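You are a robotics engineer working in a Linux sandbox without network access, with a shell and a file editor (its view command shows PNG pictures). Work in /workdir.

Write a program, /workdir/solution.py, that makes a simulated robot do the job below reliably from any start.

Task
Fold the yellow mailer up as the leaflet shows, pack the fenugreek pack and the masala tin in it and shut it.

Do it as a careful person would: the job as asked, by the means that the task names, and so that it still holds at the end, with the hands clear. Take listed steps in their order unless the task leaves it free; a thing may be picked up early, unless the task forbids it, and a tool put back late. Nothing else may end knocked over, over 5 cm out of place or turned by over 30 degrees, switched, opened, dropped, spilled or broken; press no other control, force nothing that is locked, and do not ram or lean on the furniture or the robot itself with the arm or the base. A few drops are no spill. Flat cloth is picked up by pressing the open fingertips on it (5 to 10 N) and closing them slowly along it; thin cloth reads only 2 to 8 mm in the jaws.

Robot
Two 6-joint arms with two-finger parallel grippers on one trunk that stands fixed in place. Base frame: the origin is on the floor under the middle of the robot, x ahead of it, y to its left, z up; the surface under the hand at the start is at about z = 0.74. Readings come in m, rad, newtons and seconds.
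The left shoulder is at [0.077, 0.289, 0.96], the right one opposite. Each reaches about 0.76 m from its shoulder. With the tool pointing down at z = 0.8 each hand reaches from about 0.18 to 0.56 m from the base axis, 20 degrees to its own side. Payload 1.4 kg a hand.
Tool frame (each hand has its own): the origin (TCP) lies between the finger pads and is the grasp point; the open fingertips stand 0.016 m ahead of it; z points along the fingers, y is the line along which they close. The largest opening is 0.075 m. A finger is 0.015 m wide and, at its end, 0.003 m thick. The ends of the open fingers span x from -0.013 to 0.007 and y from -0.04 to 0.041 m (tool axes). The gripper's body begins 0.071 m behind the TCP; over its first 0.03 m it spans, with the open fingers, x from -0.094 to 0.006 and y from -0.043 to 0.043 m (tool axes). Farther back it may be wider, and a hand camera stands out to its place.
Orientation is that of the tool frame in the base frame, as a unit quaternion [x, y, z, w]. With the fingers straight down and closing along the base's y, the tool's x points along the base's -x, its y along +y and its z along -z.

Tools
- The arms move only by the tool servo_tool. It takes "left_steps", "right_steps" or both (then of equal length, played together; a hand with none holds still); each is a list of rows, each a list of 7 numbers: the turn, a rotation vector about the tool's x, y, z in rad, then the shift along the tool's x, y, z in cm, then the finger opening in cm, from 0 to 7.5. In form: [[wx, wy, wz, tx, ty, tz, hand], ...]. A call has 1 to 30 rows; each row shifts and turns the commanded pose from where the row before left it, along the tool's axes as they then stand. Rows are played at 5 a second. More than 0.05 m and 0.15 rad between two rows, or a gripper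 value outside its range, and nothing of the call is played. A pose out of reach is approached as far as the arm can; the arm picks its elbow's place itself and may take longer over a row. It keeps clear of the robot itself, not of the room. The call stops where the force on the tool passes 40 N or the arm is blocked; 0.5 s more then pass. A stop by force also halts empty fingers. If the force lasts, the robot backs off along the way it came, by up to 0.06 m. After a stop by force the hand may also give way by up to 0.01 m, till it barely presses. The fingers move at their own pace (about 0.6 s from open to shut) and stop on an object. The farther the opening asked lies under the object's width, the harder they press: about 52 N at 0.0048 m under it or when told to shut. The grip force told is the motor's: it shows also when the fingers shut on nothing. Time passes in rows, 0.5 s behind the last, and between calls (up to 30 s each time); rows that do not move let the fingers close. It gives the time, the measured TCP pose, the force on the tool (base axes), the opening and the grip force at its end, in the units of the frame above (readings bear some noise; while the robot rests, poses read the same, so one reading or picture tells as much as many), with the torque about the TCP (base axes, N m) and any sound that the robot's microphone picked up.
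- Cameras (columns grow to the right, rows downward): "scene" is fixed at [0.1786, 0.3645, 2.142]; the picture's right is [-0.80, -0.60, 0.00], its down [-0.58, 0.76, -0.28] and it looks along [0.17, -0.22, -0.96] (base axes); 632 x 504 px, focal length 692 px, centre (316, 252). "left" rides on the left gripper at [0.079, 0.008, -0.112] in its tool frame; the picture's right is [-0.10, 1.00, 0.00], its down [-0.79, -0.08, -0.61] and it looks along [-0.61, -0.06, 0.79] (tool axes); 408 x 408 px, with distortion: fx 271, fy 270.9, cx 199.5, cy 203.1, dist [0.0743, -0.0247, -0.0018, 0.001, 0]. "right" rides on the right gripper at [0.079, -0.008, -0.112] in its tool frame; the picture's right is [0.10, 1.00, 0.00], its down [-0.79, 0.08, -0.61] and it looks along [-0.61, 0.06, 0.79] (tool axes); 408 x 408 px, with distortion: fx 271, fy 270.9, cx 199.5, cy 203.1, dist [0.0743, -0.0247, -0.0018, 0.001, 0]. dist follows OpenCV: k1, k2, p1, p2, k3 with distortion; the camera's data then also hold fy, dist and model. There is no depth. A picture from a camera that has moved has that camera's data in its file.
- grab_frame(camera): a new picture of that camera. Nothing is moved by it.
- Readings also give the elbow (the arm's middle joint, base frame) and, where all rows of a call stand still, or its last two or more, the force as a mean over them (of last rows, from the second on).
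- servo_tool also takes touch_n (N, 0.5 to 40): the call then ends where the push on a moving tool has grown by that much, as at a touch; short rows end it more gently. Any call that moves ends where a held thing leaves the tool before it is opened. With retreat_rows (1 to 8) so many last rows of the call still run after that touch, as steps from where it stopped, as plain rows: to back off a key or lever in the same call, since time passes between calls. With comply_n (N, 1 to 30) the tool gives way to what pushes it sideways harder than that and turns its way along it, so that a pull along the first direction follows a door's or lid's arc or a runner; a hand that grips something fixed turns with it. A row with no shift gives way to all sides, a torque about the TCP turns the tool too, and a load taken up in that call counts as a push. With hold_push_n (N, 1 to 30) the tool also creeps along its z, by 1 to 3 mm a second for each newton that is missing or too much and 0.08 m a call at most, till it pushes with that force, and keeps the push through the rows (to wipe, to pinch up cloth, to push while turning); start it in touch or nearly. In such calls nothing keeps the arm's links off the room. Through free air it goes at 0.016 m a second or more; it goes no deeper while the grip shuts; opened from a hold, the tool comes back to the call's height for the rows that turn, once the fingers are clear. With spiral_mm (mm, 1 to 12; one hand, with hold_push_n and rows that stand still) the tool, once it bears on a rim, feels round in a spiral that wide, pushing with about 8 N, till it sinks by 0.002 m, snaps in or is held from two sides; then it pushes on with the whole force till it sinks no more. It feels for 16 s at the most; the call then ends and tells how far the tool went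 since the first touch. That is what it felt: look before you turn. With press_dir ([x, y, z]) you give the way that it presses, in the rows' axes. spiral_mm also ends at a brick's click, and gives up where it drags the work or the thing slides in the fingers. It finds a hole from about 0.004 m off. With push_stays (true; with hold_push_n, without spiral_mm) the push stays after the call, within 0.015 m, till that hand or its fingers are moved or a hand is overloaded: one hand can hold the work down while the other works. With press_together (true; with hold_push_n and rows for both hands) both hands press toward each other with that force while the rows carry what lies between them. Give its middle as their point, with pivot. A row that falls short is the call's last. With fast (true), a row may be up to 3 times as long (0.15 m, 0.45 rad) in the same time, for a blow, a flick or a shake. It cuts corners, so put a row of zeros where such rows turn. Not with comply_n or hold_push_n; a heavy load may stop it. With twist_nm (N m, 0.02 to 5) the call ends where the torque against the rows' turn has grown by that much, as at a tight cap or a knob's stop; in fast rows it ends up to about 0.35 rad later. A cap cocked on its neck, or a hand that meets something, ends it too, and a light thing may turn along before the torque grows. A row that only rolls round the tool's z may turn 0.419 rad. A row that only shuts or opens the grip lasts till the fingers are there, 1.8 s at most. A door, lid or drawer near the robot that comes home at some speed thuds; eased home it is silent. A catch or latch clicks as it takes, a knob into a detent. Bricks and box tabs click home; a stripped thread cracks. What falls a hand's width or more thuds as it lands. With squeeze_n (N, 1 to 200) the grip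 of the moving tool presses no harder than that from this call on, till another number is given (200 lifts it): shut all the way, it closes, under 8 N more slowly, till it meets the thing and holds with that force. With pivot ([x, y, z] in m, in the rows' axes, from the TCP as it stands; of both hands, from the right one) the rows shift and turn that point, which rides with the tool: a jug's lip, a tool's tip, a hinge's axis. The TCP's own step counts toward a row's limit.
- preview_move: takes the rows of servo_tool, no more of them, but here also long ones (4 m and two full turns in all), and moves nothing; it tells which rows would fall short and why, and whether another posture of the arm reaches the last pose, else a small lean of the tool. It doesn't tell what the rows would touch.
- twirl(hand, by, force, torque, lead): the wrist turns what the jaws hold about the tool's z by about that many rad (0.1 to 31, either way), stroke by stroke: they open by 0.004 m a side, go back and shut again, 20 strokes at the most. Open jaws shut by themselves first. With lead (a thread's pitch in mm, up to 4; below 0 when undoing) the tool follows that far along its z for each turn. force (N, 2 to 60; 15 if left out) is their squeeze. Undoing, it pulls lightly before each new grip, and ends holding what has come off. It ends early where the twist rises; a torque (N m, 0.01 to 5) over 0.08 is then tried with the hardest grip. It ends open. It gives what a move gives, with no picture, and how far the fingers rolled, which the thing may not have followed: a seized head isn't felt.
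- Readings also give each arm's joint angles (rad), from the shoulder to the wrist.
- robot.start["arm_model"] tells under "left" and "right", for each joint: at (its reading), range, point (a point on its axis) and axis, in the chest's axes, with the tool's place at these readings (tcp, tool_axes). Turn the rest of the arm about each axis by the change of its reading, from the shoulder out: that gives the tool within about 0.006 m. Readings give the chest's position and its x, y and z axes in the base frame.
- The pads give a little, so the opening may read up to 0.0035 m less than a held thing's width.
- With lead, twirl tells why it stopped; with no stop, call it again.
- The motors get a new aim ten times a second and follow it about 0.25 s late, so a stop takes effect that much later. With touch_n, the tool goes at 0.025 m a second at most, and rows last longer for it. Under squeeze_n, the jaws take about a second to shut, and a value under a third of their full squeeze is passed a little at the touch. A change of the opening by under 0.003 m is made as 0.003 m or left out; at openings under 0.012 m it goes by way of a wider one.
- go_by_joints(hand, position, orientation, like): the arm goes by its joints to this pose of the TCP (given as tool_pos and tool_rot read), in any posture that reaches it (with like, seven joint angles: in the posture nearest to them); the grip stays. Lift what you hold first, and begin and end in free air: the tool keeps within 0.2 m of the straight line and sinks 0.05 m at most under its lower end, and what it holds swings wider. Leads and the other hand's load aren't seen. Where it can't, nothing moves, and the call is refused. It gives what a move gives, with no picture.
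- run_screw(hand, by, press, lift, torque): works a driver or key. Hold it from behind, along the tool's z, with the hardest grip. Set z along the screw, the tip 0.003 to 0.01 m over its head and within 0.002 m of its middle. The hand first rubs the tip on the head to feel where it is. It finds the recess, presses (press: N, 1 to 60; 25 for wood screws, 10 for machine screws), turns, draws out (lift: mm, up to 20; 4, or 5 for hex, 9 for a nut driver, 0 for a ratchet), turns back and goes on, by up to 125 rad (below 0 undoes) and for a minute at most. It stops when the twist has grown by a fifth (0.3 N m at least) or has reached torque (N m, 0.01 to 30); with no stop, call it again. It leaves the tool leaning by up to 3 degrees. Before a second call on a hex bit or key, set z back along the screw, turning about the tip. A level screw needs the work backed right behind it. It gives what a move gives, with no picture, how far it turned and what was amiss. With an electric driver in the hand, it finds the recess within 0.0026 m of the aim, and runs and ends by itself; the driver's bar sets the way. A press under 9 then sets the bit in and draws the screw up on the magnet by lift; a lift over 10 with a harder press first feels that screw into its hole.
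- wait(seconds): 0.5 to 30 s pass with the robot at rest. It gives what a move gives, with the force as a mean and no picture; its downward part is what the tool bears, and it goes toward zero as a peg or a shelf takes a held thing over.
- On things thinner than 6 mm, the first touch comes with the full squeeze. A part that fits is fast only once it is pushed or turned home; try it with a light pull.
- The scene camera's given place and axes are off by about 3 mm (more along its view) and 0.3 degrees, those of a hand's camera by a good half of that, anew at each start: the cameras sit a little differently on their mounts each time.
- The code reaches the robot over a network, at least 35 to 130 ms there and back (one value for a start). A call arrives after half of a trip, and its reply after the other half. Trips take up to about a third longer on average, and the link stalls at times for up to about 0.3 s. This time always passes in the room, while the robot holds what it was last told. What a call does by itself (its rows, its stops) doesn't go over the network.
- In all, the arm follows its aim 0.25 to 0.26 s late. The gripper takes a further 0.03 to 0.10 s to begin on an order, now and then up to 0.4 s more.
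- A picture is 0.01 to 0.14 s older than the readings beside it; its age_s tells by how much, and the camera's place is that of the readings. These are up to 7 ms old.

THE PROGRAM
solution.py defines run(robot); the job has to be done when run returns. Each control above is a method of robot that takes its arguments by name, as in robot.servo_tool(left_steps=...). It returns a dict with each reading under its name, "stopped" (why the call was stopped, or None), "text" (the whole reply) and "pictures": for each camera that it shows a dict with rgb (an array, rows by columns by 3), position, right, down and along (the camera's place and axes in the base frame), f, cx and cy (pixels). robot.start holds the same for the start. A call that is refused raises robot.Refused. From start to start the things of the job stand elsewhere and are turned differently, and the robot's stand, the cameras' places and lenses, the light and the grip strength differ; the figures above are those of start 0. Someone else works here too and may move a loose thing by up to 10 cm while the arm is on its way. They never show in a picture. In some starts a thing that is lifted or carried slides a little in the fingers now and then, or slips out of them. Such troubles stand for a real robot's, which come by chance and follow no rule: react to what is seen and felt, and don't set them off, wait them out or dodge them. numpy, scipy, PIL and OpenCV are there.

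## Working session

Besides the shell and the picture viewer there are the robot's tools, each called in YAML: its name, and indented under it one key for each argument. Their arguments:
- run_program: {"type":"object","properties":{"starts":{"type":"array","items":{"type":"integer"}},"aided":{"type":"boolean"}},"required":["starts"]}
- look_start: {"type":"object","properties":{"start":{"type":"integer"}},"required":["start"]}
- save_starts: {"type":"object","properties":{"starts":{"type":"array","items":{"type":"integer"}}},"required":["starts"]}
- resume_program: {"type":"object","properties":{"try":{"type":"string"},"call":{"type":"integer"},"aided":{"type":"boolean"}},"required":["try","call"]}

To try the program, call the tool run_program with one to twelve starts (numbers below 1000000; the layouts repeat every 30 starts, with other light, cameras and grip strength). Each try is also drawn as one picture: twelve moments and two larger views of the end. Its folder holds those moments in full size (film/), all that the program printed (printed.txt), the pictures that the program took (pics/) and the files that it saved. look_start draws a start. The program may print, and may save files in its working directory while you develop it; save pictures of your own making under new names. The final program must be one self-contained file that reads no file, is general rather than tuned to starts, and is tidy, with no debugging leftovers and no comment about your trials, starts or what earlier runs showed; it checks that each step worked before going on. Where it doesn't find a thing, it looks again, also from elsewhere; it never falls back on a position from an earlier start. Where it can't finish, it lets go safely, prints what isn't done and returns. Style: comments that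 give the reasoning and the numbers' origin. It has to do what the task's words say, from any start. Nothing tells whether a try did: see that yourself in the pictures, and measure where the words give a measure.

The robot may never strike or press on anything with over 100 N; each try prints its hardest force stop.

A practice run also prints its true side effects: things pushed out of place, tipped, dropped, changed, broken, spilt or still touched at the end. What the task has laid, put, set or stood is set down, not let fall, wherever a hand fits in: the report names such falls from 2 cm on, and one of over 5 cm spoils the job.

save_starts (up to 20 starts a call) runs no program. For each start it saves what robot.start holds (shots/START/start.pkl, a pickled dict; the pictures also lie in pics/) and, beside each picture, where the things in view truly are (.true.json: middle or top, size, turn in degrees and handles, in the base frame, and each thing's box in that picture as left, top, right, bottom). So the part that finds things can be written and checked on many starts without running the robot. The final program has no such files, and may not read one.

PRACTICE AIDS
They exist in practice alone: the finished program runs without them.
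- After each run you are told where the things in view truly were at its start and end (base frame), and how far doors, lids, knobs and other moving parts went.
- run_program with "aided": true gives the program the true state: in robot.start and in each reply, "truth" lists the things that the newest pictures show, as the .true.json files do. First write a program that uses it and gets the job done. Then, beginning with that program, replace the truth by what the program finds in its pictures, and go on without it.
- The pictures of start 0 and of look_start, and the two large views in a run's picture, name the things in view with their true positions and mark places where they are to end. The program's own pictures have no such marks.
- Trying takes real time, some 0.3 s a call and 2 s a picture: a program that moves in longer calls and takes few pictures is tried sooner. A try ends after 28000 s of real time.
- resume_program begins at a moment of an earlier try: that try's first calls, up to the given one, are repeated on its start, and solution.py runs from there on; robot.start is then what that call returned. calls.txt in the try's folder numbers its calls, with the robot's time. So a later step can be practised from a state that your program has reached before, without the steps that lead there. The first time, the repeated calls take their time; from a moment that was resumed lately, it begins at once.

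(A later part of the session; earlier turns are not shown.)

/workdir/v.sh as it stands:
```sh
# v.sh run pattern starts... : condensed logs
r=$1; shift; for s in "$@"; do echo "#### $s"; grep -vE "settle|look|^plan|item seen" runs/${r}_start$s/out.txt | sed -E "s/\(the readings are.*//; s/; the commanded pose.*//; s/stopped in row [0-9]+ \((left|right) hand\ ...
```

```bash
cd /workdir; for s in 32 41 34; do echo "#### $s"; awk '/not packed 0/{p=1} p' runs/092_start$s/out.txt | grep -vE "settle|drag" | sed -E "s/\(the readings are.*//; s/; the commanded pose.*//; s/B\([^)]*\)//" | grep -vE " w[0-9]+ *$" | cut -c1-110 ; done | head -220
```

```text
#### 32
-- fenugreek pack not packed 0
 item seen scene
 item seen left
 item seen right
 item seen scene [ -7.9  -5.1 179. ]
405 == t=906 [ 379.   164.  -113.9] q86  
plan 1.12 right room 6 [0 -0 45 h-0 l24,-0]
 item seen right [  -2.6   -3.2 -175. ]
 holds 53.6
416 look r [-0.1 -1.4 -0.2] q51 of 49
432 == t=954 [ 378.3  164.5 -114. ] q85   f
-- masala tin not packed 0
 item seen scene [ -7.5  -4.2 179. ]
plan 1.37 right room 8 [0 -8 54 h-0 l24,-0]
 item seen right [   1.5   -4.  -175. ]
 holds 52.2
448 look r [0. 0. 0.] NOFIT
462 == t=1006 [ 378.2  164.5 -114. ] q84   f m
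-- right wing not folded 0
plan 0.81 right room 10 [-51 -62 80 h-1 l-15,-3] [140 81 122 h-118 l44,-10]
468 look r [ 2.4  0.9 -0.9] q57 of 90
470 r 83 57 115 F 12 -0 0 w0  RLW=97
472 r 116 1 161 F -3 -0 1 w0  L=1 RLW=54
473 l -55 -72 87 F 1 0 -1 w44  LWT=92 LIW=88
478 == t=1056 [ 386.8  170.5 -109.8] q88   f m
-- right wing not folded 1
plan 0.93 right room 11 [-40 -64 79 h-2 l-30,-3] [133 32 123 h-108 l40,-25]
482 l -21 -63 44 F 2 2 19 w3 tilt2 FW=91
484 look r [ 4.3 -6.8 -2. ] q63 of 102
486 r 61 47 116 F 5 -2 -0 w0 FW=89 L=-4 RLW=153
488 r 114 -10 154 F -3 2 0 w0 L=-1 RLW=89
494 == t=1100 [ 395.   168.6 -109.4] q87   f m
-- left wing not folded 0
505 == t=1125 [403.1 158.7 -85.3] q88   f m
plan 1.36 left room 11 [74 -64 76 h3 l45,-2] [-138 85 122 h-0 l-44,-10]
513 look l [-0.5  1.  -0.6] q60 of 138
515 l -62 46 114 F -2 -4 1 w0 FW=88 LLW=147
517 l -121 8 162 F 0 0 -2 w0 LLW=86
518 r 79 -71 79 F -2 3 -1 w44  RWT=89
523 == t=1170 [400.8 146.  -84.8] q85 RIW=90  f m
-- flap not bent 0
plan 0.93 right room 4 [-66 -65 80 h179 l-15,-3] [62 65 225 h-90 l90,-0]
531 look r [0. 0. 0.] NOFIT
534 r 61 31 181 F 1 -2 3 w2 TF=94
536 r 63 47 208 F -1 -0 -1 w2 L=-3 TF=54
537 r 111 48 198 F -0 3 -1 w26 L=-1
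544 == t=1226 [396.7 147.9 -83.2] q84   f m
-- lid not shut 0
549 l 43 -64 38 F -2 0 4 w2 FW=90
557 == t=1255 [443.2 117.2 -65.6] q78   f m
plan 1.40 left room 14 [0 60 215 h-178 l-30,2]
566 l 2 50 198 F 1 4 4 w51 L=2 TF=64
567 l 1 48 186 F 2 5 4 w54 TF=80
568 l -0 46 178 F -2 -2 4 w52 TF=91
569 l -1 44 170 F -3 -7 3 w46 TF=102
570 l -0 46 159 F -0 1 4 w40 L=4 TF=123
571 l 4 55 149 F -3 -6 2 w34 tilt2 L=1 TF=139
572 l -1 18 135 F 2 4 3 w32  BW=91 L=14 TF=146
573 l -2 -11 106 F -1 -2 6 w32  LLW=88 L=42
574 l -2 -19 91 F 0 -0 6 w32  L=55
575 l -3 -26 71 F -0 -1 6 w32  L=72
576 l -1 -28 79 F -1 -1 2 w34  L=68 TF=140
577 l 1 -29 83 F 0 0 2 w35  TF=138
578 l 6 -31 84 F -3 -3 7 w36 TF=133
579 l 10 -29 87 F -4 -4 9 w39  TF=127
580 l 10 -33 82 F -3 -4 7 w44  L=72 TF=115
581 l 11 -33 83 F -4 -5 9 w45  TF=110
582 l 8 -36 69 F 3 -1 10 w46  L=83 TF=101
583 l -0 -41 58 F 3 0 11 w44 L=91 TF=95
586 l -2 -54 76 F 1 0 -2 w43 TF=89
592 == t=1317 [443.6 118.2 -65.5] q84  !LLW~97/89 !RLW~105/89 f m
DONE
#### 41
-- fenugreek pack not packed 0
 item seen scene [ 1.2  2.9 -4. ]
378 l 15 -64 39 F -1 0 3 w2  FW=89
384 == t=792 [ 358.7  125.6 -114.9] q90  
plan 1.20 right room 4 [0 -8 45 h-0 l12,-0]
 item seen right [ 1.7 -2.7  2. ]
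 holds 53.2
394 look r [-2.   1.3 -0.8] q60 of 51
409 == t=841 [ 356.7  126.1 -114.9] q90   f
-- masala tin not packed 0
 item seen scene [ 1.2  2.9 -4. ]
plan 1.69 right room 10 [0 -8 54 h-0 l12,-0]
 item seen right [-4.  -3.2 -4. ]
 holds 52.1
437 == t=884 [ 356.7  126.  -114.9] q91   f m
-- right wing not folded 0
plan 0.76 right room 11 [-51 -62 80 h-1 l-15,-3] [139 81 122 h-118 l44,-10]
445 r 84 54 111 F 11 0 0 w0  RLW=97
447 r 113 -2 162 F 1 0 -2 w0  tilt1 RLW=53
453 == t=932 [ 360.2  135.1 -112.1] q91   f m
-- right wing not folded 1
456 look l [-2.8  1.7  0.1] q59 of 96
464 == t=961 [ 359.4  122.3 -105.4] q90   f m
plan 1.23 right room 11 [-86 -62 79 h178 l-30,-3] [133 32 123 h71 l45,5]
466 look l [-3.3  3.1  0.6] q56 of 142
473 r 57 33 113 F 4 -3 -2 w0  RLW=135 L=-7
474 r 58 34 113 F 4 -3 -1 w0  BW=87
475 r 115 11 162 F -3 -0 0 w0  RLW=78 L=-2
481 == t=999 [ 356.6  124.1 -103.7] q92 BW=89  f m
-- right wing not folded 2
plan 1.13 right room 11 [-86 -63 79 h178 l-30,-3] [117 21 126 h62 l44,-10]
483 look l [-3.4  3.   0.8] q52 of 146
489 r 58 49 115 F 4 -2 0 w0  RLW=156 L=-5
491 r 115 2 162 F -2 -0 0 w0  RLW=92
497 == t=1034 [ 347.8  127.1 -102.2] q92 L=-1  f m
-- left wing not folded 0
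plan 1.31 left room 14 [71 -63 79 h2 l30,-3] [-138 85 120 h42 l-44,-10]
499 look r [ 2.6  2.4 -0.4] q57 of 105
504 look l [-6.3  2.7 -1.9] q78 of 232
506 l -54 43 118 F -1 -4 0 w0  FW=87 L=-3 LLW=150
508 l -124 11 163 F 1 0 -1 w0  tilt1 LLW=87
509 r 66 -76 85 F -4 1 0 w44 FW=89
514 == t=1076 [ 345.7  122.8 -102.9] q89 L=-0  f m
-- flap not bent 0
526 == t=1104 [ 418.   239.3 -115.1] q92   f m
plan 0.90 right room 13 [-40 -64 79 h-2 l-30,-3] [44 66 223 h-2 l45,2]
530 l -18 -61 48 F 1 1 18 w4  tilt1 FW=91
532 look r [ 3.1 -3.4 -1.9] q57 of 104
534 r 46 64 222 F 1 -0 1 w2  tilt1 FW=89
535 r 49 27 179 F 4 -0 2 w2 TF=96
537 r 48 46 206 F -0 -0 1 w2  L=-5 TF=59
538 r 73 13 223 F -5 1 1 w26  L=-1 TF=55
544 == t=1147 [ 424.6  237.9 -114.9] q88   f m
-- lid not shut 0
547 look l [-0.2 -1.4  1.4] q45 of 53
550 l 45 2 40 F 0 -4 -0 w2  tilt1
555 == t=1170 [ 420.   122.1 -135. ] q88   f m
plan 1.33 right room 14 [0 57 214 h-2 l30,2]
564 r 1 48 198 F -6 0 3 w52 L=3 TF=67
565 r 1 43 187 F -5 1 3 w52 TF=80
566 r 0 41 178 F -6 0 5 w52 L=6 TF=90
567 r -2 39 170 F -3 -0 5 w46  TF=98
568 r -6 43 166 F -1 -1 4 w42  TF=106
569 r -7 49 155 F 1 -2 5 w32  TF=128
570 r -6 12 144 F 3 1 2 w33  BW=91 L=22 TF=129
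571 r -5 -20 113 F 5 3 2 w33  L=49 TF=128
572 r -4 -30 93 F 5 3 3 w33  L=63 TF=126
573 r -1 -34 77 F 7 3 4 w33  L=73 TF=124
574 r 1 -36 71 F -5 -3 1 w36  L=79 TF=102
575 r 4 -40 67 F -4 -2 2 w33  L=84 TF=95
576 r 4 -43 63 F -5 -1 2 w36  L=88 TF=91 LLW=89
577 r 4 -45 60 F -6 -1 2 w40  L=91 TF=89
589 == t=1228 [ 423.9  113.  -136.1] q96  !LLW~99/89 !RLW~76/92 f m
DONE
#### 34
-- fenugreek pack not packed 0
 item seen scene [13.  -0.7  3. ]
396 look l [-0.7 -0.1  1.9] q51 of 121
404 == t=866 [ 399.5  121.6 -124.3] q89  
plan 1.31 right room 7 [0 0 45 h0 l24,-0]
 item seen right [13.  -0.7  3. ]
 holds 53.1
418 look r [0. 0. 0.] NOFIT
432 == t=915 [ 400.3  120.8 -124.4] q89   f
-- masala tin not packed 0
 item seen scene [11.9 -2.6 -3. ]
plan 1.41 right room 10 [0 -8 54 h8 l24,3]
 item seen right [19.9 -3.  -3. ]
 holds 52.1
446 look r [0.1 1.2 0.5] q57 of 53
461 == t=963 [ 402.6  119.9 -124.3] q91   f m
-- right wing not folded 0
plan 0.65 right room 7 [-57 -63 80 h1 l15,-3] [139 82 122 h80 l42,20]
469 r 62 48 126 F 8 -2 -1 w0 L=-5 RLW=144
471 r 111 30 165 F -0 -0 -2 w0 L=-1 RLW=84
478 == t=1011 [ 401.8  123.1 -122.2] q88   f m
-- left wing not folded 0
481 look l [-1.8 -0.7 -0.1] q58 of 109
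490 == t=1039 [362.6 159.1 -95.7] q89   f m
plan 1.33 left room 13 [59 -63 76 h3 l45,-2] [-138 85 121 h42 l-44,-10]
499 l -54 45 119 F -0 -4 1 w0  LLW=154 L=-3
501 l -125 12 162 F 1 -1 -2 w0  LLW=90
502 r 57 -71 83 F -3 1 -0 w44  RIW=85 RWT=94 L=-1
507 == t=1083 [361.  142.2 -95.8] q78   f m
-- right wing not folded 1
plan 1.10 right room 12 [-86 -64 79 h178 l-30,-3] [120 21 126 h-137 l23,-40]
515 r 57 51 119 F 5 -4 2 w0  L=-5 RLW=164
517 r 105 -16 157 F -2 1 0 w0  RLW=97
518 l -89 -65 86 F 0 -0 -1 w44  L=-1
523 == t=1114 [351.8 144.4 -94.8] q83   f m
-- flap not bent 0
526 look l [-1.5 -2.   0.6] q59 of 109
535 == t=1145 [ 439.2  197.9 -124.9] q85   f m
plan 1.12 right room 5 [-51 -63 80 h-1 l-15,-3] [65 70 214 h-7 l60,2]
539 l -44 -64 34 F -1 2 14 w2 tilt2 LIW=92 LWT=87
542 r 67 71 210 F 5 -1 -1 w43  L=1
543 r 66 71 211 F 6 -1 0 w3  L=-2
544 r 67 38 178 F 5 0 2 w2  FW=87 L=1 TF=91
546 r 66 54 199 F 1 -1 0 w2  L=-3 TF=55
547 r 102 30 218 F -4 0 -0 w26  L=-1 TF=52
548 l -58 -72 83 F 1 0 -1 w44  FW=89
553 == t=1189 [ 447.1  201.9 -122.5] q80   f m
-- lid not shut 0
557 look l [0. 0. 0.] NOFIT
560 l 83 -10 41 F 0 -5 1 w3  FW=91
565 == t=1210 [ 422.5   77.5 -134.8] q83   f m
plan 1.40 right room 14 [0 58 216 h-1 l30,2]
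574 r 1 48 201 F -6 1 3 w51 L=3 TF=60
575 r -0 44 191 F -5 0 3 w54 TF=76
576 r -1 43 183 F 2 -0 5 w51 L=5 TF=86
577 r -1 44 164 F 1 -1 7 w46 TF=117
578 r -3 48 156 F -3 0 5 w40 TF=132 RLW=95
579 r -5 52 151 F -0 -1 6 w33 L=2 TF=140
580 r -5 18 136 F 1 1 3 w33 BW=91 L=16 TF=144
581 r -7 -11 115 F 6 3 2 w34  L=40
582 r -7 -20 101 F 4 2 4 w34  L=52
583 r -7 -28 84 F 3 3 4 w34  L=65 TF=142
584 r -1 -31 77 F -5 -2 2 w34 L=73 TF=134
585 r -0 -34 78 F -6 -2 2 w34 L=75 TF=131
586 r 0 -35 82 F -5 0 4 w36 L=73 TF=126
587 r -0 -40 80 F -3 -1 5 w40 L=76 TF=114
588 r -1 -39 83 F -2 -0 8 w41 TF=112
589 r -1 -46 76 F -2 1 3 w44 L=82 TF=97
590 r 3 -48 63 F 1 1 9 w44  L=91 TF=90
594 r -2 -47 74 F -1 -0 -2 w44  TF=89
600 == t=1272 [ 415.    76.  -134.9] q94  !LLW~72/89 !RLW~75/95 f m
```

```bash
cd /workdir; cp -r src /tmp/src_1400; cat dev/ed.py; cat src/d_sight.py | sed -n 1,60p >/dev/null; grep -n "class Ground" -A62 src/d_sight.py
```

```text
def sub(f,a,b,n=1):
    s=open(f).read(); assert s.count(a)>=1,(f,a); open(f,'w').write(s.replace(a,b) if n==0 else s.replace(a,b,n))
def between(f,a,b,new):
    s=open(f).read(); i=s.index(a); j=s.index(b,i) if b else len(s); open(f,'w').write(s[:i]+new+s[j:])
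A,B,C,D,E,F,XX='src/a_geometry.py','src/b_ways.py','src/c_motion.py','src/d_sight.py','src/e_job.py','dev/d_aid.py','dev/x.py'
W='src/d_watch.py'
165:class Ground:
166-    """Where the table ends in front, where it is free, and how high the things on it may stand."""
167-
168-    def __init__(self, view, box, items):
169-        blank = cv2.dilate(footprint(OUTLINE.values(), place_of(box)), disc(3))
170-        known = from_above(view, view.seen) > 0.99
171-        colour = cv2.GaussianBlur(np.log(from_above(view, view.colour) + 10), (0, 0), 1)
172-        tint = colour - np.median(colour[known & (cv2.dilate(blank, disc(6)) > blank)], axis=0)
173-        # The bare table changes only slowly in brightness, under soft shadows, and hardly at all in tint.
174-        busy = (np.hypot(*np.gradient(colour.mean(-1))) > 0.04) | (np.ptp(tint, axis=-1) > 0.25)
175-        plain = cv2.morphologyEx((known & ~busy) | blank, cv2.MORPH_OPEN, disc(3))
176-        labels = cv2.connectedComponents(plain, connectivity=4)[1]
177-        free = labels == labels[cell_of(box[:3, 3])]
178-        bright = free & (tint.mean(-1) > -0.4)
179-        first = bright.argmax(0)
180-        columns = np.flatnonzero(bright.any(0) & known[np.maximum(first - 5, 0), range(len(first))])
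181-        self.edge = min(np.percentile(np.r_[CELLS[first[columns], 0, 0], box[0, 3]], 30) - 8, box[0, 3] - 90)
182-        front = CELLS[..., 0] < self.edge + 25
183-        margin = cv2.distanceTransform((free | front).astype(np.uint8), cv2.DIST_L2, 3) * CELL
184-        things = cv2.morphologyEx((known & busy & ~free & ~front).astype(np.uint8), cv2.MORPH_CLOSE, disc(5))
185-        # The board with what lies on it stands 27 mm high, cloths and the leaflet's lower part up to 120 mm.
186-        low = np.min([np.linalg.norm(CELLS - place[:2], axis=-1) for place in items], 0, initial=999) < 135
187-        self.roof = np.where(margin > 3, -99, np.where(low, 42, 999))
188-        self.height = cv2.dilate(cv2.morphologyEx(things, cv2.MORPH_OPEN, disc(3)) * np.where(low, 28, 120).astype(np.uint8), disc(2))
189-
190-    def above(self, points):
191-        """How far points lie above the things on the table."""
192-        height = self.height[cell_of(points)]
193-        return np.where(height > 0, points[..., 2] - TABLE - height, 99)
194-
195-    def bears(self, box, angles):
196-        """Whether the box can lie there: its floor on the table and all of it clear of other things."""
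197-        points = moved(box, cloud(angles)[::3])
198-        corners = moved(box, flat(OUTLINE['floor']))
199-        return (corners[..., 0].min(-1) > self.edge - 10) & (points[..., 2] - TABLE > self.roof[cell_of(points)]).all(-1)
200-
201-
202-# ---------------------------------------------------------------- fitting the box to pictures
203-SLOTS = [anticlockwise([(s * 94, t * 18), (s * 100, t * 18), (s * 100, t * 45), (s * 94, t * 45)])[::-1]
204-         for s in (1, -1) for t in (1, -1)]
205-
206-
207-def lineage(name):
208-    return [name] + lineage(PANELS[name][0]) if name else []
209-
210-
211-def edge_table():
212-    """Points on the panels' outlines, their outward normals, their panels and the panel joined there (-1: cut edge)."""
213-    rows = []
214-    for name, outline in [*OUTLINE.items(), *(('floor', slot) for slot in SLOTS)]:
215-        for point, normal in zip(*rim(outline, 5)):
216-            u, v = abs(point[0]), point[1]
217-            # The thumb notch and the locking tabs are not in the outlines.
218-            if (u < 12 and v < -120) or (u > 234 and 16 < abs(v) < 47):
219-                continue
220-            joined = [INDEX[to] for to in NAMES if to != name and outside(to, point + normal) < 0]
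221-            rows.append((point, normal, INDEX[name], (joined + [-1])[0] if outline is OUTLINE[name] else -1))
222-    return [np.array(column) for column in zip(*rows)]
223-
224-
225-EDGE_POINT, EDGE_NORMAL, EDGE_PANEL, EDGE_JOINED = edge_table()
226-RIDES_ON = np.array([[to in lineage(name) for to in NAMES] for name in NAMES])
227-CREASE_POINT, _, CREASE_AXIS = map(np.array, zip(*[crease(name) for name in NAMES]))
```

```bash
cd /workdir; wc -l src/*.py dev/*.py; cat src/e_job.py
```

```text
   300 src/a_geometry.py
   374 src/b_ways.py
   293 src/c_motion.py
   409 src/d_sight.py
   134 src/d_watch.py
   643 src/e_job.py
    39 dev/base0.py
    10 dev/brief.py
    19 dev/cal.py
    96 dev/card.py
   116 dev/d_aid.py
    18 dev/dry.py
    26 dev/e1.py
     9 dev/e2.py
    20 dev/e3.py
     6 dev/ed.py
    12 dev/f1.py
    43 dev/feas.py
    29 dev/fita.py
    30 dev/fitc.py
    24 dev/fitc2.py
    13 dev/fitc3.py
    14 dev/fitk.py
   140 dev/geo.py
    36 dev/kin0.py
    26 dev/lab.py
    14 dev/lay.py
    22 dev/maps.py
    19 dev/ov.py
    28 dev/prim.py
    67 dev/rig1.py
    93 dev/rig2.py
   110 dev/rig3.py
   159 dev/rig4.py
   170 dev/rig5.py
    23 dev/sets.py
    23 dev/show.py
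     6 dev/t.py
    11 dev/top.py
    59 dev/vis0.py
    56 dev/vtest.py
    29 dev/x.py
    27 dev/x_main.py
    63 dev/x_roll.py
     6 dev/z_run.py
  3864 total
# ---------------------------------------------------------------- the job
SIDEWAYS = [(s * a, b) for s in (-1, 1) for a in (35, 45, 55, 65, 75) for b in (-20, -10, 0, 10, 20, 30)]
FLOOR_SPOTS = [(u, v, 0) for u in (-80, -40, 0, 40, 80) for v in (-30, 0, 25)]
WALL_SPOTS = [(s * u, v, (u - 165) / 100) for s in (-1, 1) for u in (165, 177, 190) for v in (-18, -8, 4)]
PLACES = np.array([(x, y, yaw) for x in (*range(270, 320, 10), *range(320, 490, 20)) for y in range(-80, 410, 40) for yaw in range(-135, -50, 10)], float)
LID_SPOTS = [(side + ' wing', (s * 130, 200), (s * 122, 200)) for side, s in SIGN.items()] + [('flap', (u, 265)) for u in (-68, 68)]
GENTLE = 9
HOME = np.array([400, 190, -113])


PERCHES = lattice((100, -520, 960), (460, 680, 1140), 60)


def aimed(eyes, target, roll):
    """Tool poses that put the camera at these places and the target into the free upper half of its picture."""
    along = unit(target - eyes)
    level = unit(np.cross(Z, along))
    axes = np.stack([np.cross(level, along), level, along], -1) @ spin(Z, np.radians(roll)) @ spin(Y, np.radians(17))
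    return frame(axes, eyes) @ shift((-79, 0, 112))


def sprung(angle):
    """Where a crease comes to rest that has been held at this angle for a few seconds."""
    return 0.66 * angle - 14


class Job(Sight):
    def perch(self, hand, boxes, far=400, watch=None, shun=None):
        """Send a hand to wait beside the box, with its camera on it, out of the scene camera's way and clear of the
        postures that the other arm is to take."""
        points = np.vstack([moved(box, cloud(self.angles)[::20]) for box in boxes])
        target, watch = moved(boxes[-1], (0, 45, 20)), points if watch is None else watch
        poses = np.vstack([aimed(PERCHES, target, roll) for roll in (-40, 0, 40, 140, 180, 220)])
        q, margin = hand.roughly(poses)
        good = (margin > 0.15) & (trunk_gap(poses) > 25)
        poses, q = poses[good], q[good]
        hull, links = moved(poses, HULL), bones(forward(hand.side, q)[1])
        near = cKDTree(points).query(hull[:, ::3])[0].min(-1)
        arm = np.concatenate([links[:, 3:], moved(poses, BLOCKS.mean(1)), poses[:, None, :3, 3]], 1) - self.eye
        aside = np.sqrt(np.maximum((arm ** 2).sum(-1)[..., None] - (arm @ unit(watch - self.eye).T) ** 2, 0)).min(1)
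        sight = moved(poses, (79, 0, -112)) - target
        cost = 12 * (aside < 65).mean(1) + abs(np.linalg.norm(sight, axis=1) - far) / 80 + abs(unit(sight)[:, 2] - 0.62) * 4 \
            + np.maximum(150 - near, 0) / 25 + joint_distance(q, hand.goal) / 600 \
            + np.maximum((poses[:, 1, 3] - target[1]) * SIGN[hand.side] + 100, 0) / 10 \
            + 99 * ((self.ground.above(hull).min(-1) < 30) | (hull[..., 2].min(-1) < TABLE + 60) | (links[..., 1].min(-1) < -560))
        best = np.argsort(cost)[:300]
        others = [self.hands[other(hand.side)].q, *([] if shun is None else shun)]
        gap = np.min([arms_gap(hand.side, q[best], one) for one in others], 0)
        best = best[(cost[best] + np.maximum(70 - gap, 0) / 5).argmin()]
        if joint_distance(q[best], hand.goal) > 30:
            self.travel(hand, poses[best], 75)

    def review(self):
        """Both hands aside, the one that lies on top first, and a look with all three cameras; from other distances if
        the pictures make no sense."""
        for far, least in ((400, 0.6), (520, 0.5), (330, 0.4), (450, 0.25)):
            for hand in sorted(self.hands.values(), key=lambda hand: -hand.pose()[2, 3]):
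                self.perch(hand, [self.box], far)
            if self.survey(least):
                return
        raise Trouble('the box is not to be made out')

    def stand_clear(self, far):
        """Both arms out of the scene camera's view of the whole table."""
        for hand in sorted(self.hands.values(), key=lambda hand: -abs(hand.pose()[1, 3])):
            self.perch(hand, [self.box], far, flat(lattice((230, -420), (700, 520), 60)) + TABLE * Z)

    def get_bearings(self):
        """Find the blank and what stands around it: roughly at first, then with both arms far out of the picture."""
        self.eye = camera_pose(self.robot.start['pictures']['scene'])[:3, 3]
        for far in (None, 560, 440, 660):
            if far:
                self.stand_clear(far)
            view = self.view('scene')
            score, place = find_blank(view)
            items = [spot for match, spot in (find_item(view, name) for name in ITEMS) if match > SURE]
            self.box = lying(*place)
            self.ground = Ground(view, self.box, items)
            if far and score > 0.5 and items:
                break
        if score < 0.3:
            raise Trouble('the mailer is nowhere to be seen')
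        # The leaflet's drawings have the card's colour.
        blank = Fit([view], place, {})
        self.clutter = cv2.dilate(np.uint8(view.card > 0) & (1 - cv2.dilate(blank.silhouette(0, blank.panels()), disc(8))), disc(1))
        self.review()

    def plan(self, work, hold=None, drags=2):
        """Choose hand and ways.  Where the box lies badly for all of them, it is first drawn to a better place."""
        for attempt in range(drags + 1):
            best = choose(self.hands, self.box, self.ground, work, hold)
            if attempt == drags or (best and best[0] > work.merit.max() + (hold.merit.max() - 1.3 if hold else 0) + 0.5):
                break
            haul = None
            with suppress(Trouble):
                haul = self.better_place(work, hold, best[0] + 0.45 if best else -9)
            if haul is None:
                break
            self.drag(*haul)
        if best is None:
            raise Trouble('no way to get at it')
        note('plan %.2f %s room %.0f' % (best[0], best[1], work.room[best[2]]), hold and self.tell(hold.poses[best[3], 0]), self.tell(work.poses[best[2], 1]))
        _, side, i, j = best
        first, poses = (other(side), hold.poses[j]) if hold else (side, work.poses[i])
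        idle, q = self.hands[other(first)], self.hands[first].roughly(self.box @ poses)[0]
        if arms_gap(first, q, idle.q).min() < (35 if hold else 50):
            self.perch(idle, [self.box], shun=q)
        return self.hands[side], i, j

    def better_place(self, work, hold, least):
        """(goal, hand, ways, index) of a haul to where the ways score better, or towards there; or None."""
        start, held = place_of(self.box), {**self.angles, FRONT: max(self.angle(FRONT), 80)}
        for gripped in (False,) if self.angle(FRONT) < 36 else (True, False):
            ways = pinch_ways(FRONT, [self.angles, held], held) if gripped else \
                hold_ways([self.angles] * 2, [(u, 95 * (self.angle('floor') > 8), abs(u) / 250) for u in (-50, 0, 50)])
            here = {side: ways.ranked(hand, self.box, self.ground, 0.08, 999) for side, hand in self.hands.items()}
            if any(here.values()):
                break
        # A fingertip pressed on the floor cannot turn the blank.
        places = PLACES if gripped else np.unique(PLACES * (1, 1, 0) + start * Z, axis=0)
        places = places[self.ground.bears(lying(*places.T), self.angles)]
        toll = sum(np.linalg.norm((places - to) * (1, 1, 3), axis=1) for to in (start, HOME)) / 500
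        hopes = np.array([[work.hope(hand, lying(*place), self.ground) for place in places] for hand in self.hands.values()]) - toll
        likely = [i for i in dict.fromkeys(np.argsort(-hopes).T.ravel()) if hopes[:, i].max() > -9]
        best, worth = None, -9
        for count, i in enumerate(likely[:30 if least > -9 else 150]):
            if best and count >= 30:
                break
            found = choose(self.hands, lying(*places[i]), self.ground, work, hold, 0.13)
            for share in (1, 0.7, 0.4) if found and found[0] > least else ():
                goal, value = start + (places[i] - start) * share, found[0] - toll[i] - 3 * (1 - share)
                if value > worth and abs(goal - start).max() > 8 and (carrier := self.carrier(ways, here, goal)):
                    best, worth = (goal, *carrier), value
        return best

    def carrier(self, ways, here, goal):
        """The best (hand, ways, index) that can draw the box from where it lies to a goal, or None."""
        found, heading = [], unit(moved(inverse(self.box), lying(*goal)[:3, 3]))
        for side, hand in self.hands.items() if self.ground.bears(lying(*goal), self.angles) else ():
            there = {i: (score, q) for score, i, q in ways.ranked(hand, lying(*goal), self.ground, 0.08, 999)}
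            # A pressed finger that points the way it goes digs in.
            found += [(score + there[i][0] - ways.press / 4 * max(ways.poses[i, 0, :3, 2] @ heading, 0), side, i)
                      for score, i, q in here[side] if i in there and abs(q - there[i][1]).max() < 2]
        return found and (self.hands[max(found)[1]], ways, max(found)[2])

    def drag(self, goal, hand, ways, i):
        """Draw the box over the table: by a wall that stands up, else by a fingertip pressed on its floor."""
        note('drag', place_of(self.box), goal)
        ends, poses = np.array([self.box, lying(*goal)]), ways.poses[i]
        pinned = len(poses) == 1
        self.perch(self.hands[other(hand.side)], ends, shun=hand.roughly(ends @ poses[-1])[0])
        self.brace(hand, ways, i, 12 if pinned else 0)
        steps = [inverse(self.box) @ lying(*p) for p in np.linspace(place_of(self.box), goal, 4)]
        force = 7 * unit(steps[-1][:3, 3]) - 12 * Z if pinned else NO_FORCE
        self.move(hand, [(step @ poses[-1], 0, force) for step in steps], step=16, swing=0.06)
        self.box = lying(*goal)
        self.unbrace(hand)
        self.review()

    def pinch(self, hand, near, held, force=NO_FORCE):
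        self.move(hand, [near], step=15, hold=1)
        self.move(hand, [(near, 16), (held, 0, force)], step=5, hold=4, squeeze_n=40)
        if hand.width < 1:
            raise Trouble('the jaws shut on nothing')

    def let_go(self, hand, pose, aside=0):
        """A wall that springs back against a finger would ride up with it, so the jaws can open more to the front."""
        pose = shift(-aside * Y) @ pose
        self.move(hand, [(pose, 26 + 1.8 * aside)] * 4 + [pose @ shift(-45 * Z)], hold=0)
        if self.rocks():
            self.withdraw(hand, pose @ shift(-45 * Z), 70 * Z)

    def brace(self, hand, ways, i, press=None):
        """Take hold of the box: one pose pins it to the table, several grip its front wall."""
        poses = self.holds[hand.side] = ways.poses[i]
        if len(poses) == 1:
            rise = max(61.5 - moved(poses[0], TIP)[1], 0) * np.tan(np.radians(min(self.angle('floor'), 50)))
            self.travel(hand, self.box @ shift((25 + rise) * Z) @ poses[0], ways.stages[0][1])
            self.loose.add('floor')
            self.move(hand, [shift(8 * Z) @ poses[0], poses[0]], step=12, hold=1)
            self.angles['floor'] *= rise == 0
            self.move(hand, [(poses[0], None, -part * (press or 16) * Z) for part in (0.3, 0.6, 1)])
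        else:
            self.travel(hand, self.box @ poses[0], 44)
            self.look(hand)
            self.loose.add(FRONT)
            self.pinch(hand, poses[1], poses[2], -(10 if press is None else press) * Z)

    def unbrace(self, hand):
        poses, pose = self.holds.pop(hand.side), self.at(hand)
        if len(poses) == 1:
            self.move(hand, [(pose, None, -8 * Z), pose, shift(20 * Z) @ pose], hold=0)
            if self.rocks():
                self.withdraw(hand, shift(20 * Z) @ pose, 60 * Z)
        else:
            self.let_go(hand, poses[2], 10)

    def engage(self, hand, down, press):
        """Press the open fingertips down and shut the jaws slowly.  Tells whether they hold the ear by two edges."""
        self.move(hand, [down, (down, None, -3 * Z)], hold=1)
        self.move(hand, [(down, None, -press * part * Z) for part in (0.5, 1)], hold=1)
        widths = np.arange(Bite.SPAN - 8, max(hand.width - 2, Bite.SPAN), 3)[::-1]
        self.move(hand, [(down, width, -press * Z) for width in widths], hold=2, squeeze_n=28)
        return hand.width > Bite.SPAN - 3.5

    def bite(self):
        tilts = {tilt: bite_ways(self.angles, tilt) for tilt in (62, 52, 42)}
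        self.plan(tilts[42])
        most = next((tilt for tilt in (62, 52) if (choose(self.hands, self.box, self.ground, tilts[tilt]) or [-9])[0] > 0.9), 42)
        hand, i, _ = self.plan(tilts[most], drags=0)
        bite = tilts[most].details[i]
        self.travel(hand, self.box @ bite.pose(0, 28), 75)
        self.loose.add(BACK)
        for tilt, press in ((-0.5, 18), (1.5, 22), (-2, 18), (0.5, 24)):
            self.look(hand)
            self.move(hand, [(bite.pose(tilt, 9), 75)], step=20)
            self.settle(hand)
            try:
                held = self.engage(hand, bite.pose(tilt), press)
            except Trouble as trouble:
                note(trouble)
                held = self.engage(hand, bite.pose(tilt), 13)
            note(' engaged', tilt, '%.1f' % hand.width)
            if held:
                with suppress(Slip):
                    self.move(hand, [(bite.pose(tilt), None, -15 * Z) for tilt in np.linspace(0, most, 7)[1:]], swing=0.045, hold=0, squeeze_n=28)
                note(' levered', most, '%.1f' % hand.width)
                if hand.width > Bite.SPAN - 5:
                    break
            # The inner finger may stick in the cut: the outer one, now on top of the card, levers it out.
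            self.move(hand, [(bite.pose(0), Bite.SPAN - 10, -6 * Z), (bite.pose(-9, 4), None, -10 * Z), bite.pose(-9, 8), (bite.pose(0, 28), 75)], hold=0)
        else:
            raise Trouble('the jaws got no hold')
        self.wait(2)
        back = bite.pose(most - 24)
        self.move(hand, [(back, None, -6 * Z)], swing=0.07, hold=0, squeeze_n=28)
        self.move(hand, [back, (back, hand.width + 4)], hold=2)
        self.move(hand, [back @ shift(-14 * Z), (bite.pose(most - 30, 45), 75)], hold=0)
        self.expect({BACK: sprung(most)})
        self.review()
< truncated lines 288-417 >
        self.loose.update(roll.names)
        self.move(hand, [roll.at(step)[:2] for step in np.arange(0, 2.1, 0.2)], step=12, hold=0, squeeze_n=200)
        clicks = self.clicks
        self.insist(hand, roll, 2, 8, 20, squeeze_n=35)
        with suppress(Slip):
            self.move(hand, [roll.at(step)[:2] for step in (8.25, 8.5, 8.75)] + [(roll.at(9)[0], 0)], hold=8, squeeze_n=28)
        end = roll.at(10)[0]
        for squeeze, press in ((20, 0), (12, 12), (30, 22)):
            if self.clicks == clicks:
                with suppress(Slip):
                    self.move(hand, [(end, 0, -press * Z)], hold=5, swing=0.04, squeeze_n=squeeze)
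        self.move(hand, [(end, hand.width + 20)] * 4 + [end @ shift(-75 * Z)], hold=0, squeeze_n=200)
        self.expect(dict.fromkeys(roll.names, 90))
        top = upright(roll.heading, 0, roll.ahead, (SIGN[side] * 97.5, -10, 66))
        self.move(hand, [(shift(25 * Z) @ top, 0)] * 3 + [shift(15 * Z) @ top])
        self.settle(hand)
        for press in (0, 8, 14, 20, 26):
            self.move(hand, [(top, 0, -press * Z)], step=8)
        self.move(hand, [top, shift(25 * Z) @ top], hold=0)
        self.unbrace(holder)
        self.review()

    def picks(self, hand, item, size):
        """For each grip, the tool pose with the least roll that takes the item where it lies, or None."""
        found, card = [], moved(self.box, cloud(self.angles))
        for lean, flip in GRIPS:
            poses = np.array([item @ side_grip(size, lean, roll, flip) for roll in (0, 5, -5, 10, -10)])
            stops = np.stack([poses, shift(60 * Z) @ poses], 1)
            good = (hand.roughly(stops)[1].min(1) > 0.12) & (trunk_gap(stops).min(1) > 15) \
                & (self.ground.above(moved(poses, CORNERS)).min(1) > 0) & (body_gap(moved(inverse(poses), card)).min(1) > 12)
            found.append(poses[good.argmax()] if good.any() else None)
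        return found

    def find(self, name, foot):
        """Look for an item with every camera, and again with the arms elsewhere."""
        for far in (None, 560, 440, 660):
            if far:
                self.stand_clear(far)
            for camera in ('scene', *SIDES):
                if (item := self.spot(name, camera, foot)) is not None:
                    return item
        raise Trouble(f'the {name} is nowhere to be seen')

    def close_in(self, hand, name, item, foot, grip):
        """Bring the open hand over an item till its own camera shows it there.  Gives the pose to take it in."""
        for _ in range(4):
            pose = self.picks(hand, item, ITEMS[name][0])[grip]
            if pose is None:
                raise Trouble(f'the {name} is out of reach')
            self.travel(hand, shift(60 * Z) @ pose, 75)
            item, before = self.spot(name, hand.side, foot), item
            if item is None:
                break
            item = item @ turn(Z, 180 * (item[:3, 0] @ before[:3, 0] < 0))
            if np.linalg.norm(item[:3, 3] - before[:3, 3]) < 25 and item[:3, 0] @ before[:3, 0] > cos(20):
                return item @ inverse(before) @ pose
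        raise Trouble(f'the {name} is not where it was')

    def set_down(self, hand, pose, width):
        """Lower what the jaws hold till it rests (pose in the floor's frame), and let go."""
        self.settle(hand)
        self.move(hand, [shift(8 * Z) @ pose], step=12, hold=1, squeeze_n=GENTLE)
        self.move(hand, [pose, (pose, None, -3 * Z)], step=4, squeeze_n=GENTLE)
        hand.load = hand.load[:0]
        self.move(hand, [(pose, width + 8)] * 3 + [shift(60 * Z) @ pose], hold=0, squeeze_n=200)

    def pack(self, name, rest, attempt):
        """An item lies on the board, unless it has been dropped or pushed off it."""
        size, foot = ITEMS[name][0], (BOARD, BOARD, 0)[attempt % 3]
        work, item = place_ways(self.angles, size, rest), self.find(name, foot)
        work.barred = {side: np.array([pose is None for pose in self.picks(hand, item, size)])[work.details]
                       for side, hand in self.hands.items()}
        hand, i, _ = self.plan(work)
        lean, flip = GRIPS[work.details[i]]
        pick = self.close_in(hand, name, item, foot, work.details[i])
        pose = inverse(self.box) @ pick
        self.move(hand, [shift(25 * Z) @ pose], step=20)
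        self.settle(hand)
        self.move(hand, [pose], step=10)
        self.move(hand, [(pose, size[1] - 10)], hold=6, squeeze_n=GENTLE)
        note(' holds %.1f' % hand.width)
        if abs(hand.width - size[1]) > 6:
            self.move(hand, [(pose, 75)] * 3 + [shift(60 * Z) @ pose], hold=0, squeeze_n=200)
            raise Trouble(f'the {name} is not in the jaws')
        hand.load = moved(inverse(side_grip(size, lean, 0, flip)), lattice((-size[0] / 2, -size[1] / 2, 0), (size[0] / 2, size[1] / 2, size[2]), 20))
        try:
            self.move(hand, [shift(60 * Z) @ pose], step=15, squeeze_n=GENTLE)
            self.travel(hand, self.box @ work.poses[i, 0], size[1] - 10, 0.6, GENTLE)
            self.look(hand)
            self.move(hand, [work.poses[i, 0]], squeeze_n=GENTLE)
            self.set_down(hand, work.poses[i, 2], size[1])
        except Trouble:
            if len(hand.load) and abs(hand.width - size[1]) < 6:
                self.travel(hand, shift(60 * Z) @ pick, size[1] - 10, 0.6, GENTLE)
                self.set_down(hand, inverse(self.box) @ pick, size[1])
            raise
        finally:
            hand.load = hand.load[:0]
        self.move(hand, [shift(15 * Z) @ work.poses[i, 0]])
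        self.take_stock(self.view(hand.side))
        self.review()

    def work_off(self, *steps):
        """Steps are (what, due, act, tries).  The first that is due is done, till the pictures show none due.  One that
        has just failed waits for the others, which may get the box into a better place."""
        tried, failed = dict.fromkeys([step[0] for step in steps], 0), set()
        while due := [step for step in steps if step[1]()]:
            left = [step for step in due if tried[step[0]] < step[3]]
            if not left:
                raise Trouble(due[0][0])
            what, _, act, _ = min(left, key=lambda step: step[0] in failed)
            note('--', what, tried[what])
            tried[what] += 1
            try:
                self.attempt(what, act, tried[what] - 1)
                failed.clear()
            except Trouble as trouble:
                note('TROUBLE', trouble)
                failed.add(what)
                self.back_off()

    def attempt(self, what, act, count):
        act(count)

    def back_off(self):
        """Both hands let go and draw back along their fingers."""
        for hand in sorted(self.hands.values(), key=lambda hand: hand.side in self.holds):
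            if np.linalg.norm(self.at(hand)[:2, 3]) < 290:
                pose, opening = self.at(hand), 0 if hand.width < 1 else min(75, hand.width + 20)
                with suppress(Trouble):
                    self.move(hand, [pose] * 2 + [(pose, opening)] * 3 + [pose @ shift(-45 * Z)], hold=0, squeeze_n=200)
        self.holds.clear()
        self.review()

    def tip(self, to):
        """The two halves of the blank balance each other about the back wall's crease, so a light touch lays either
        one down.  With the lid down the front wall is up in the air, where the jaws can get at it."""
        spots = [(BACK, (u, 108)) for u in (-70, 0, 70)] + [('lid', (u, 160)) for u in (-60, 60)] if to else \
            [('floor', (u, -20)) for u in (-70, 0, 70)]
        self.push([{'floor': to}], spots, None, (BACK, 'lid', 'floor'), -10)

    def front_fold(self, to, tilt, skew):
        """(path, entry) for the front wall, from the floor tipped so far.  The jaws come in from above, askew to the
        wall, and in shutting turn it about their tips, which presses the floor some of the way down."""
        slope = tilt + self.angle(FRONT)
        steep = max(slope, min(slope + skew, 80))
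        floor = np.degrees(np.arcsin(np.clip(sin(tilt) - 51 / 123 * (sin(steep) - sin(slope)), 0, 1)))
        states = [{'floor': tilt}, {'floor': 0, FRONT: 88}, {'floor': 0, FRONT: to}, {'floor': floor, FRONT: steep - floor}]
        *path, entry = [{**self.angles, **state} for state in states]
        return path, entry

    def best_fold(self):
        """(angle, skew) for folding the front wall of the tipped blank where it lies now, or None.  The card slips out of
        jaws that are more askew than its angle of friction, some 35 degrees; but steep jaws need the least room."""
        for skew in (24, 32, 40):
            for to, least in ((140, 1.2), (120, 1.2), (100, 0.9)):
                with suppress(Trouble):
                    best = choose(self.hands, self.box, self.ground, pinch_ways(FRONT, *self.front_fold(to, self.angle(BACK), skew)))
                    if best and best[0] > least:
                        return to, skew

    def lift_front(self):
        """Close to the robot there is no room for the hand, unless the lid is raised so that the blank tips farther."""
        fold, tipped = self.best_fold(), self.angle('floor') > 8
        if not fold and self.angle(BACK) < 38:
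            return self.tip(0) if tipped else self.lift_lid(85, FLOOR_SPOTS + WALL_SPOTS)
        if not tipped:
            return self.tip(self.angle(BACK))
        self.raise_front(*fold or (100, 36))

    def raise_front(self, to, skew=36):
        self.fold(FRONT, *self.front_fold(to, self.angle('floor'), skew), None, 0.5, 8)

    def lift_lid(self, to, holds):
        """The lid's own crease gives elastically under the push, by 16 degrees in the end."""
        self.push([{BACK: (self.angle(BACK) + to) / 2, 'lid': 8}, {BACK: to, 'lid': 16}], LID_SPOTS, pins(holds, 64),
                  (BACK, 'lid'), 0.45 * to, [(0, 0), (0, -20), (0, -40)], SIDEWAYS)

    def crease_back(self):
        self.push([{BACK: 150}], [(BACK, (u, 112)) for u in (-82, 82)], pins(WALL_SPOTS, 64), (BACK, 'lid', 'left back ear', 'right back ear'),
                  60, [(0, 0), (0, -20), (0, -40)], SIDEWAYS, 22)

    def raise_walls(self):
        angle = self.angle
        self.work_off(('back wall not lifted', lambda: angle(BACK) < 15 and angle(FRONT) < 36, lambda _: self.bite(), 8),
                      ('front wall not lifted', lambda: angle(BACK) >= 15 and angle(FRONT) < 36, lambda _: self.lift_front(), 10))
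        self.work_off(('front wall not up', lambda: angle(FRONT) < 74, lambda attempt: self.raise_front(140 - attempt % 3 * 5), 6),
                      ('lid in the way', lambda: angle(FRONT) < 74 and angle(BACK) < 38, lambda _: self.lift_lid(85, WALL_SPOTS), 2))
        self.work_off(('lid not lifted', lambda: angle(BACK) < 64, lambda _: self.lift_lid(136, WALL_SPOTS), 5))
        with suppress(Trouble):
            self.work_off(('back wall not up', lambda: angle(BACK) < 83, lambda _: self.crease_back(), 2))

    def fold_ears(self):
        def fold_in(side, wall):
            name = f'{side} {wall.split()[0]} ear'
            return f'{name} not in', lambda: self.angle(name) < 74, lambda attempt: self.ear(side, wall, 5 * attempt), 4

        self.work_off(*(fold_in(side, wall) for side in SIDES for wall in (FRONT, BACK)))

    def lock_sides(self):
        def lift(side):
            return f'{side} wall not lifted', lambda: self.angle(side + ' outer wall') < 25, lambda _: self.raise_side(side), 3

        def lock(side):
            return f'{side} wall not locked', lambda: not self.locked(side), lambda _: self.roll(side), 4

        self.work_off(lift(RIGHT), lift(LEFT))
        self.work_off(lock(RIGHT), lock(LEFT))

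    def fill(self):
        self.work_off((PACK + ' not packed', lambda: PACK not in self.packed, lambda attempt: self.pack(PACK, HALF, attempt), 6))
        self.work_off((TIN + ' not packed', lambda: TIN not in self.packed, lambda attempt: self.pack(TIN, HALF + 18, attempt), 6))

    def wing(self, side, to):
        s, name, lid = SIGN[side], side + ' wing', self.angle('lid')
        start = self.angle(name)
        changes = [{name: start + (to - start) * part, 'lid': lid + give} for part, give in ((.25, 8), (.5, 3), (.75, -4), (1, -9))]
        self.push(changes, [(name, (s * 139, 184), (s * 134, 184))], grip_ways, (), 60, [(-30 * s, -25), (-50 * s, -20), (-45 * s, -45)])

    def bend_flap(self):
        path = [{**self.angles, **change} for change in ({}, {'flap': 50, 'lid': -12}, {'flap': 100, 'lid': -10})]
        self.fold('flap', path, path[0], grip_ways, 0.55)

    def close(self):
        angle = self.angle

        def is_open():
            return angle(BACK, 'lid') < 172

        def wing_out(side):
            return is_open() and angle(side + ' wing') < 80

        def flap_out():
            return is_open() and (angle('flap') < 35 or angle('lid') > 9)

        def fold_in(side):
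            return f'{side} wing not folded', lambda: wing_out(side), lambda attempt: self.wing(side, min(157 + 3 * attempt, 163)), 5

        for _ in range(4):
            self.work_off(fold_in(RIGHT), fold_in(LEFT))
            with suppress(Trouble):
                self.work_off(('flap not bent', flap_out, lambda _: self.bend_flap(), 2))
            with suppress(Trouble):
                return self.work_off(('lid not shut', is_open, lambda _: self.shut(), 1))
        raise Trouble('lid not shut')

    def shut(self):
        """Jaws astride the ridge squeeze the flap past the right angle and keep it so, till its end is inside the
        front wall.  Springing back against that wall, it holds the lid shut."""
        lid, flap, level = self.angle('lid'), self.angle('flap'), 180 - self.angle(BACK)
        keys = [(lid, flap, -44 * cos(flap) - 8, 12, 44, 8), (lid, max(flap, 90), 0, 8, 44, 0), (lid, max(flap, 112), 20, 2, 45, 0),
                (lid, 139, 37, 0, 46, 0), (45, 139, 37, 0, 46, 0), (70, 136, 36, 0, 44, 0), (76, 104, 30, 0, 20, 0),
                (83, 95, 26, 0, 6, 12), (level, 90, 24, 0, -3, 18)]
        work = astride_ways(keys, self.angles)
        hand, i, _ = self.plan(work)
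        way = work.details[i]
        self.travel(hand, self.box @ work.poses[i, 0], way.at(0)[1])
        self.look(hand)
        self.loose |= {'lid', 'flap', 'left wing', 'right wing'}
        self.move(hand, [way.at(0)[:2]], step=15)
        self.settle(hand)
        self.insist(hand, way, 0, 3, 12, squeeze_n=30)
        for key in np.arange(3, 8, 0.5):
            with suppress(Slip):
                self.move(hand, [(*way.at(key + more)[:2], -min(key + more - 3, 1) * 2 * Z) for more in (0.125, 0.25, 0.375, 0.5)], step=10, hold=0, squeeze_n=30)
        end = way.at(8)[0]
        for press in (8, 14, 20):
            self.move(hand, [(end, None, -press * Z)], hold=4)
        self.wait(5)
        self.move(hand, [end, shift(15 * Z) @ end], step=4)
        self.move(hand, [shift(110 * Z) @ end], step=15)
        self.expect({'lid': level, 'flap': 89})
        self.review()
```

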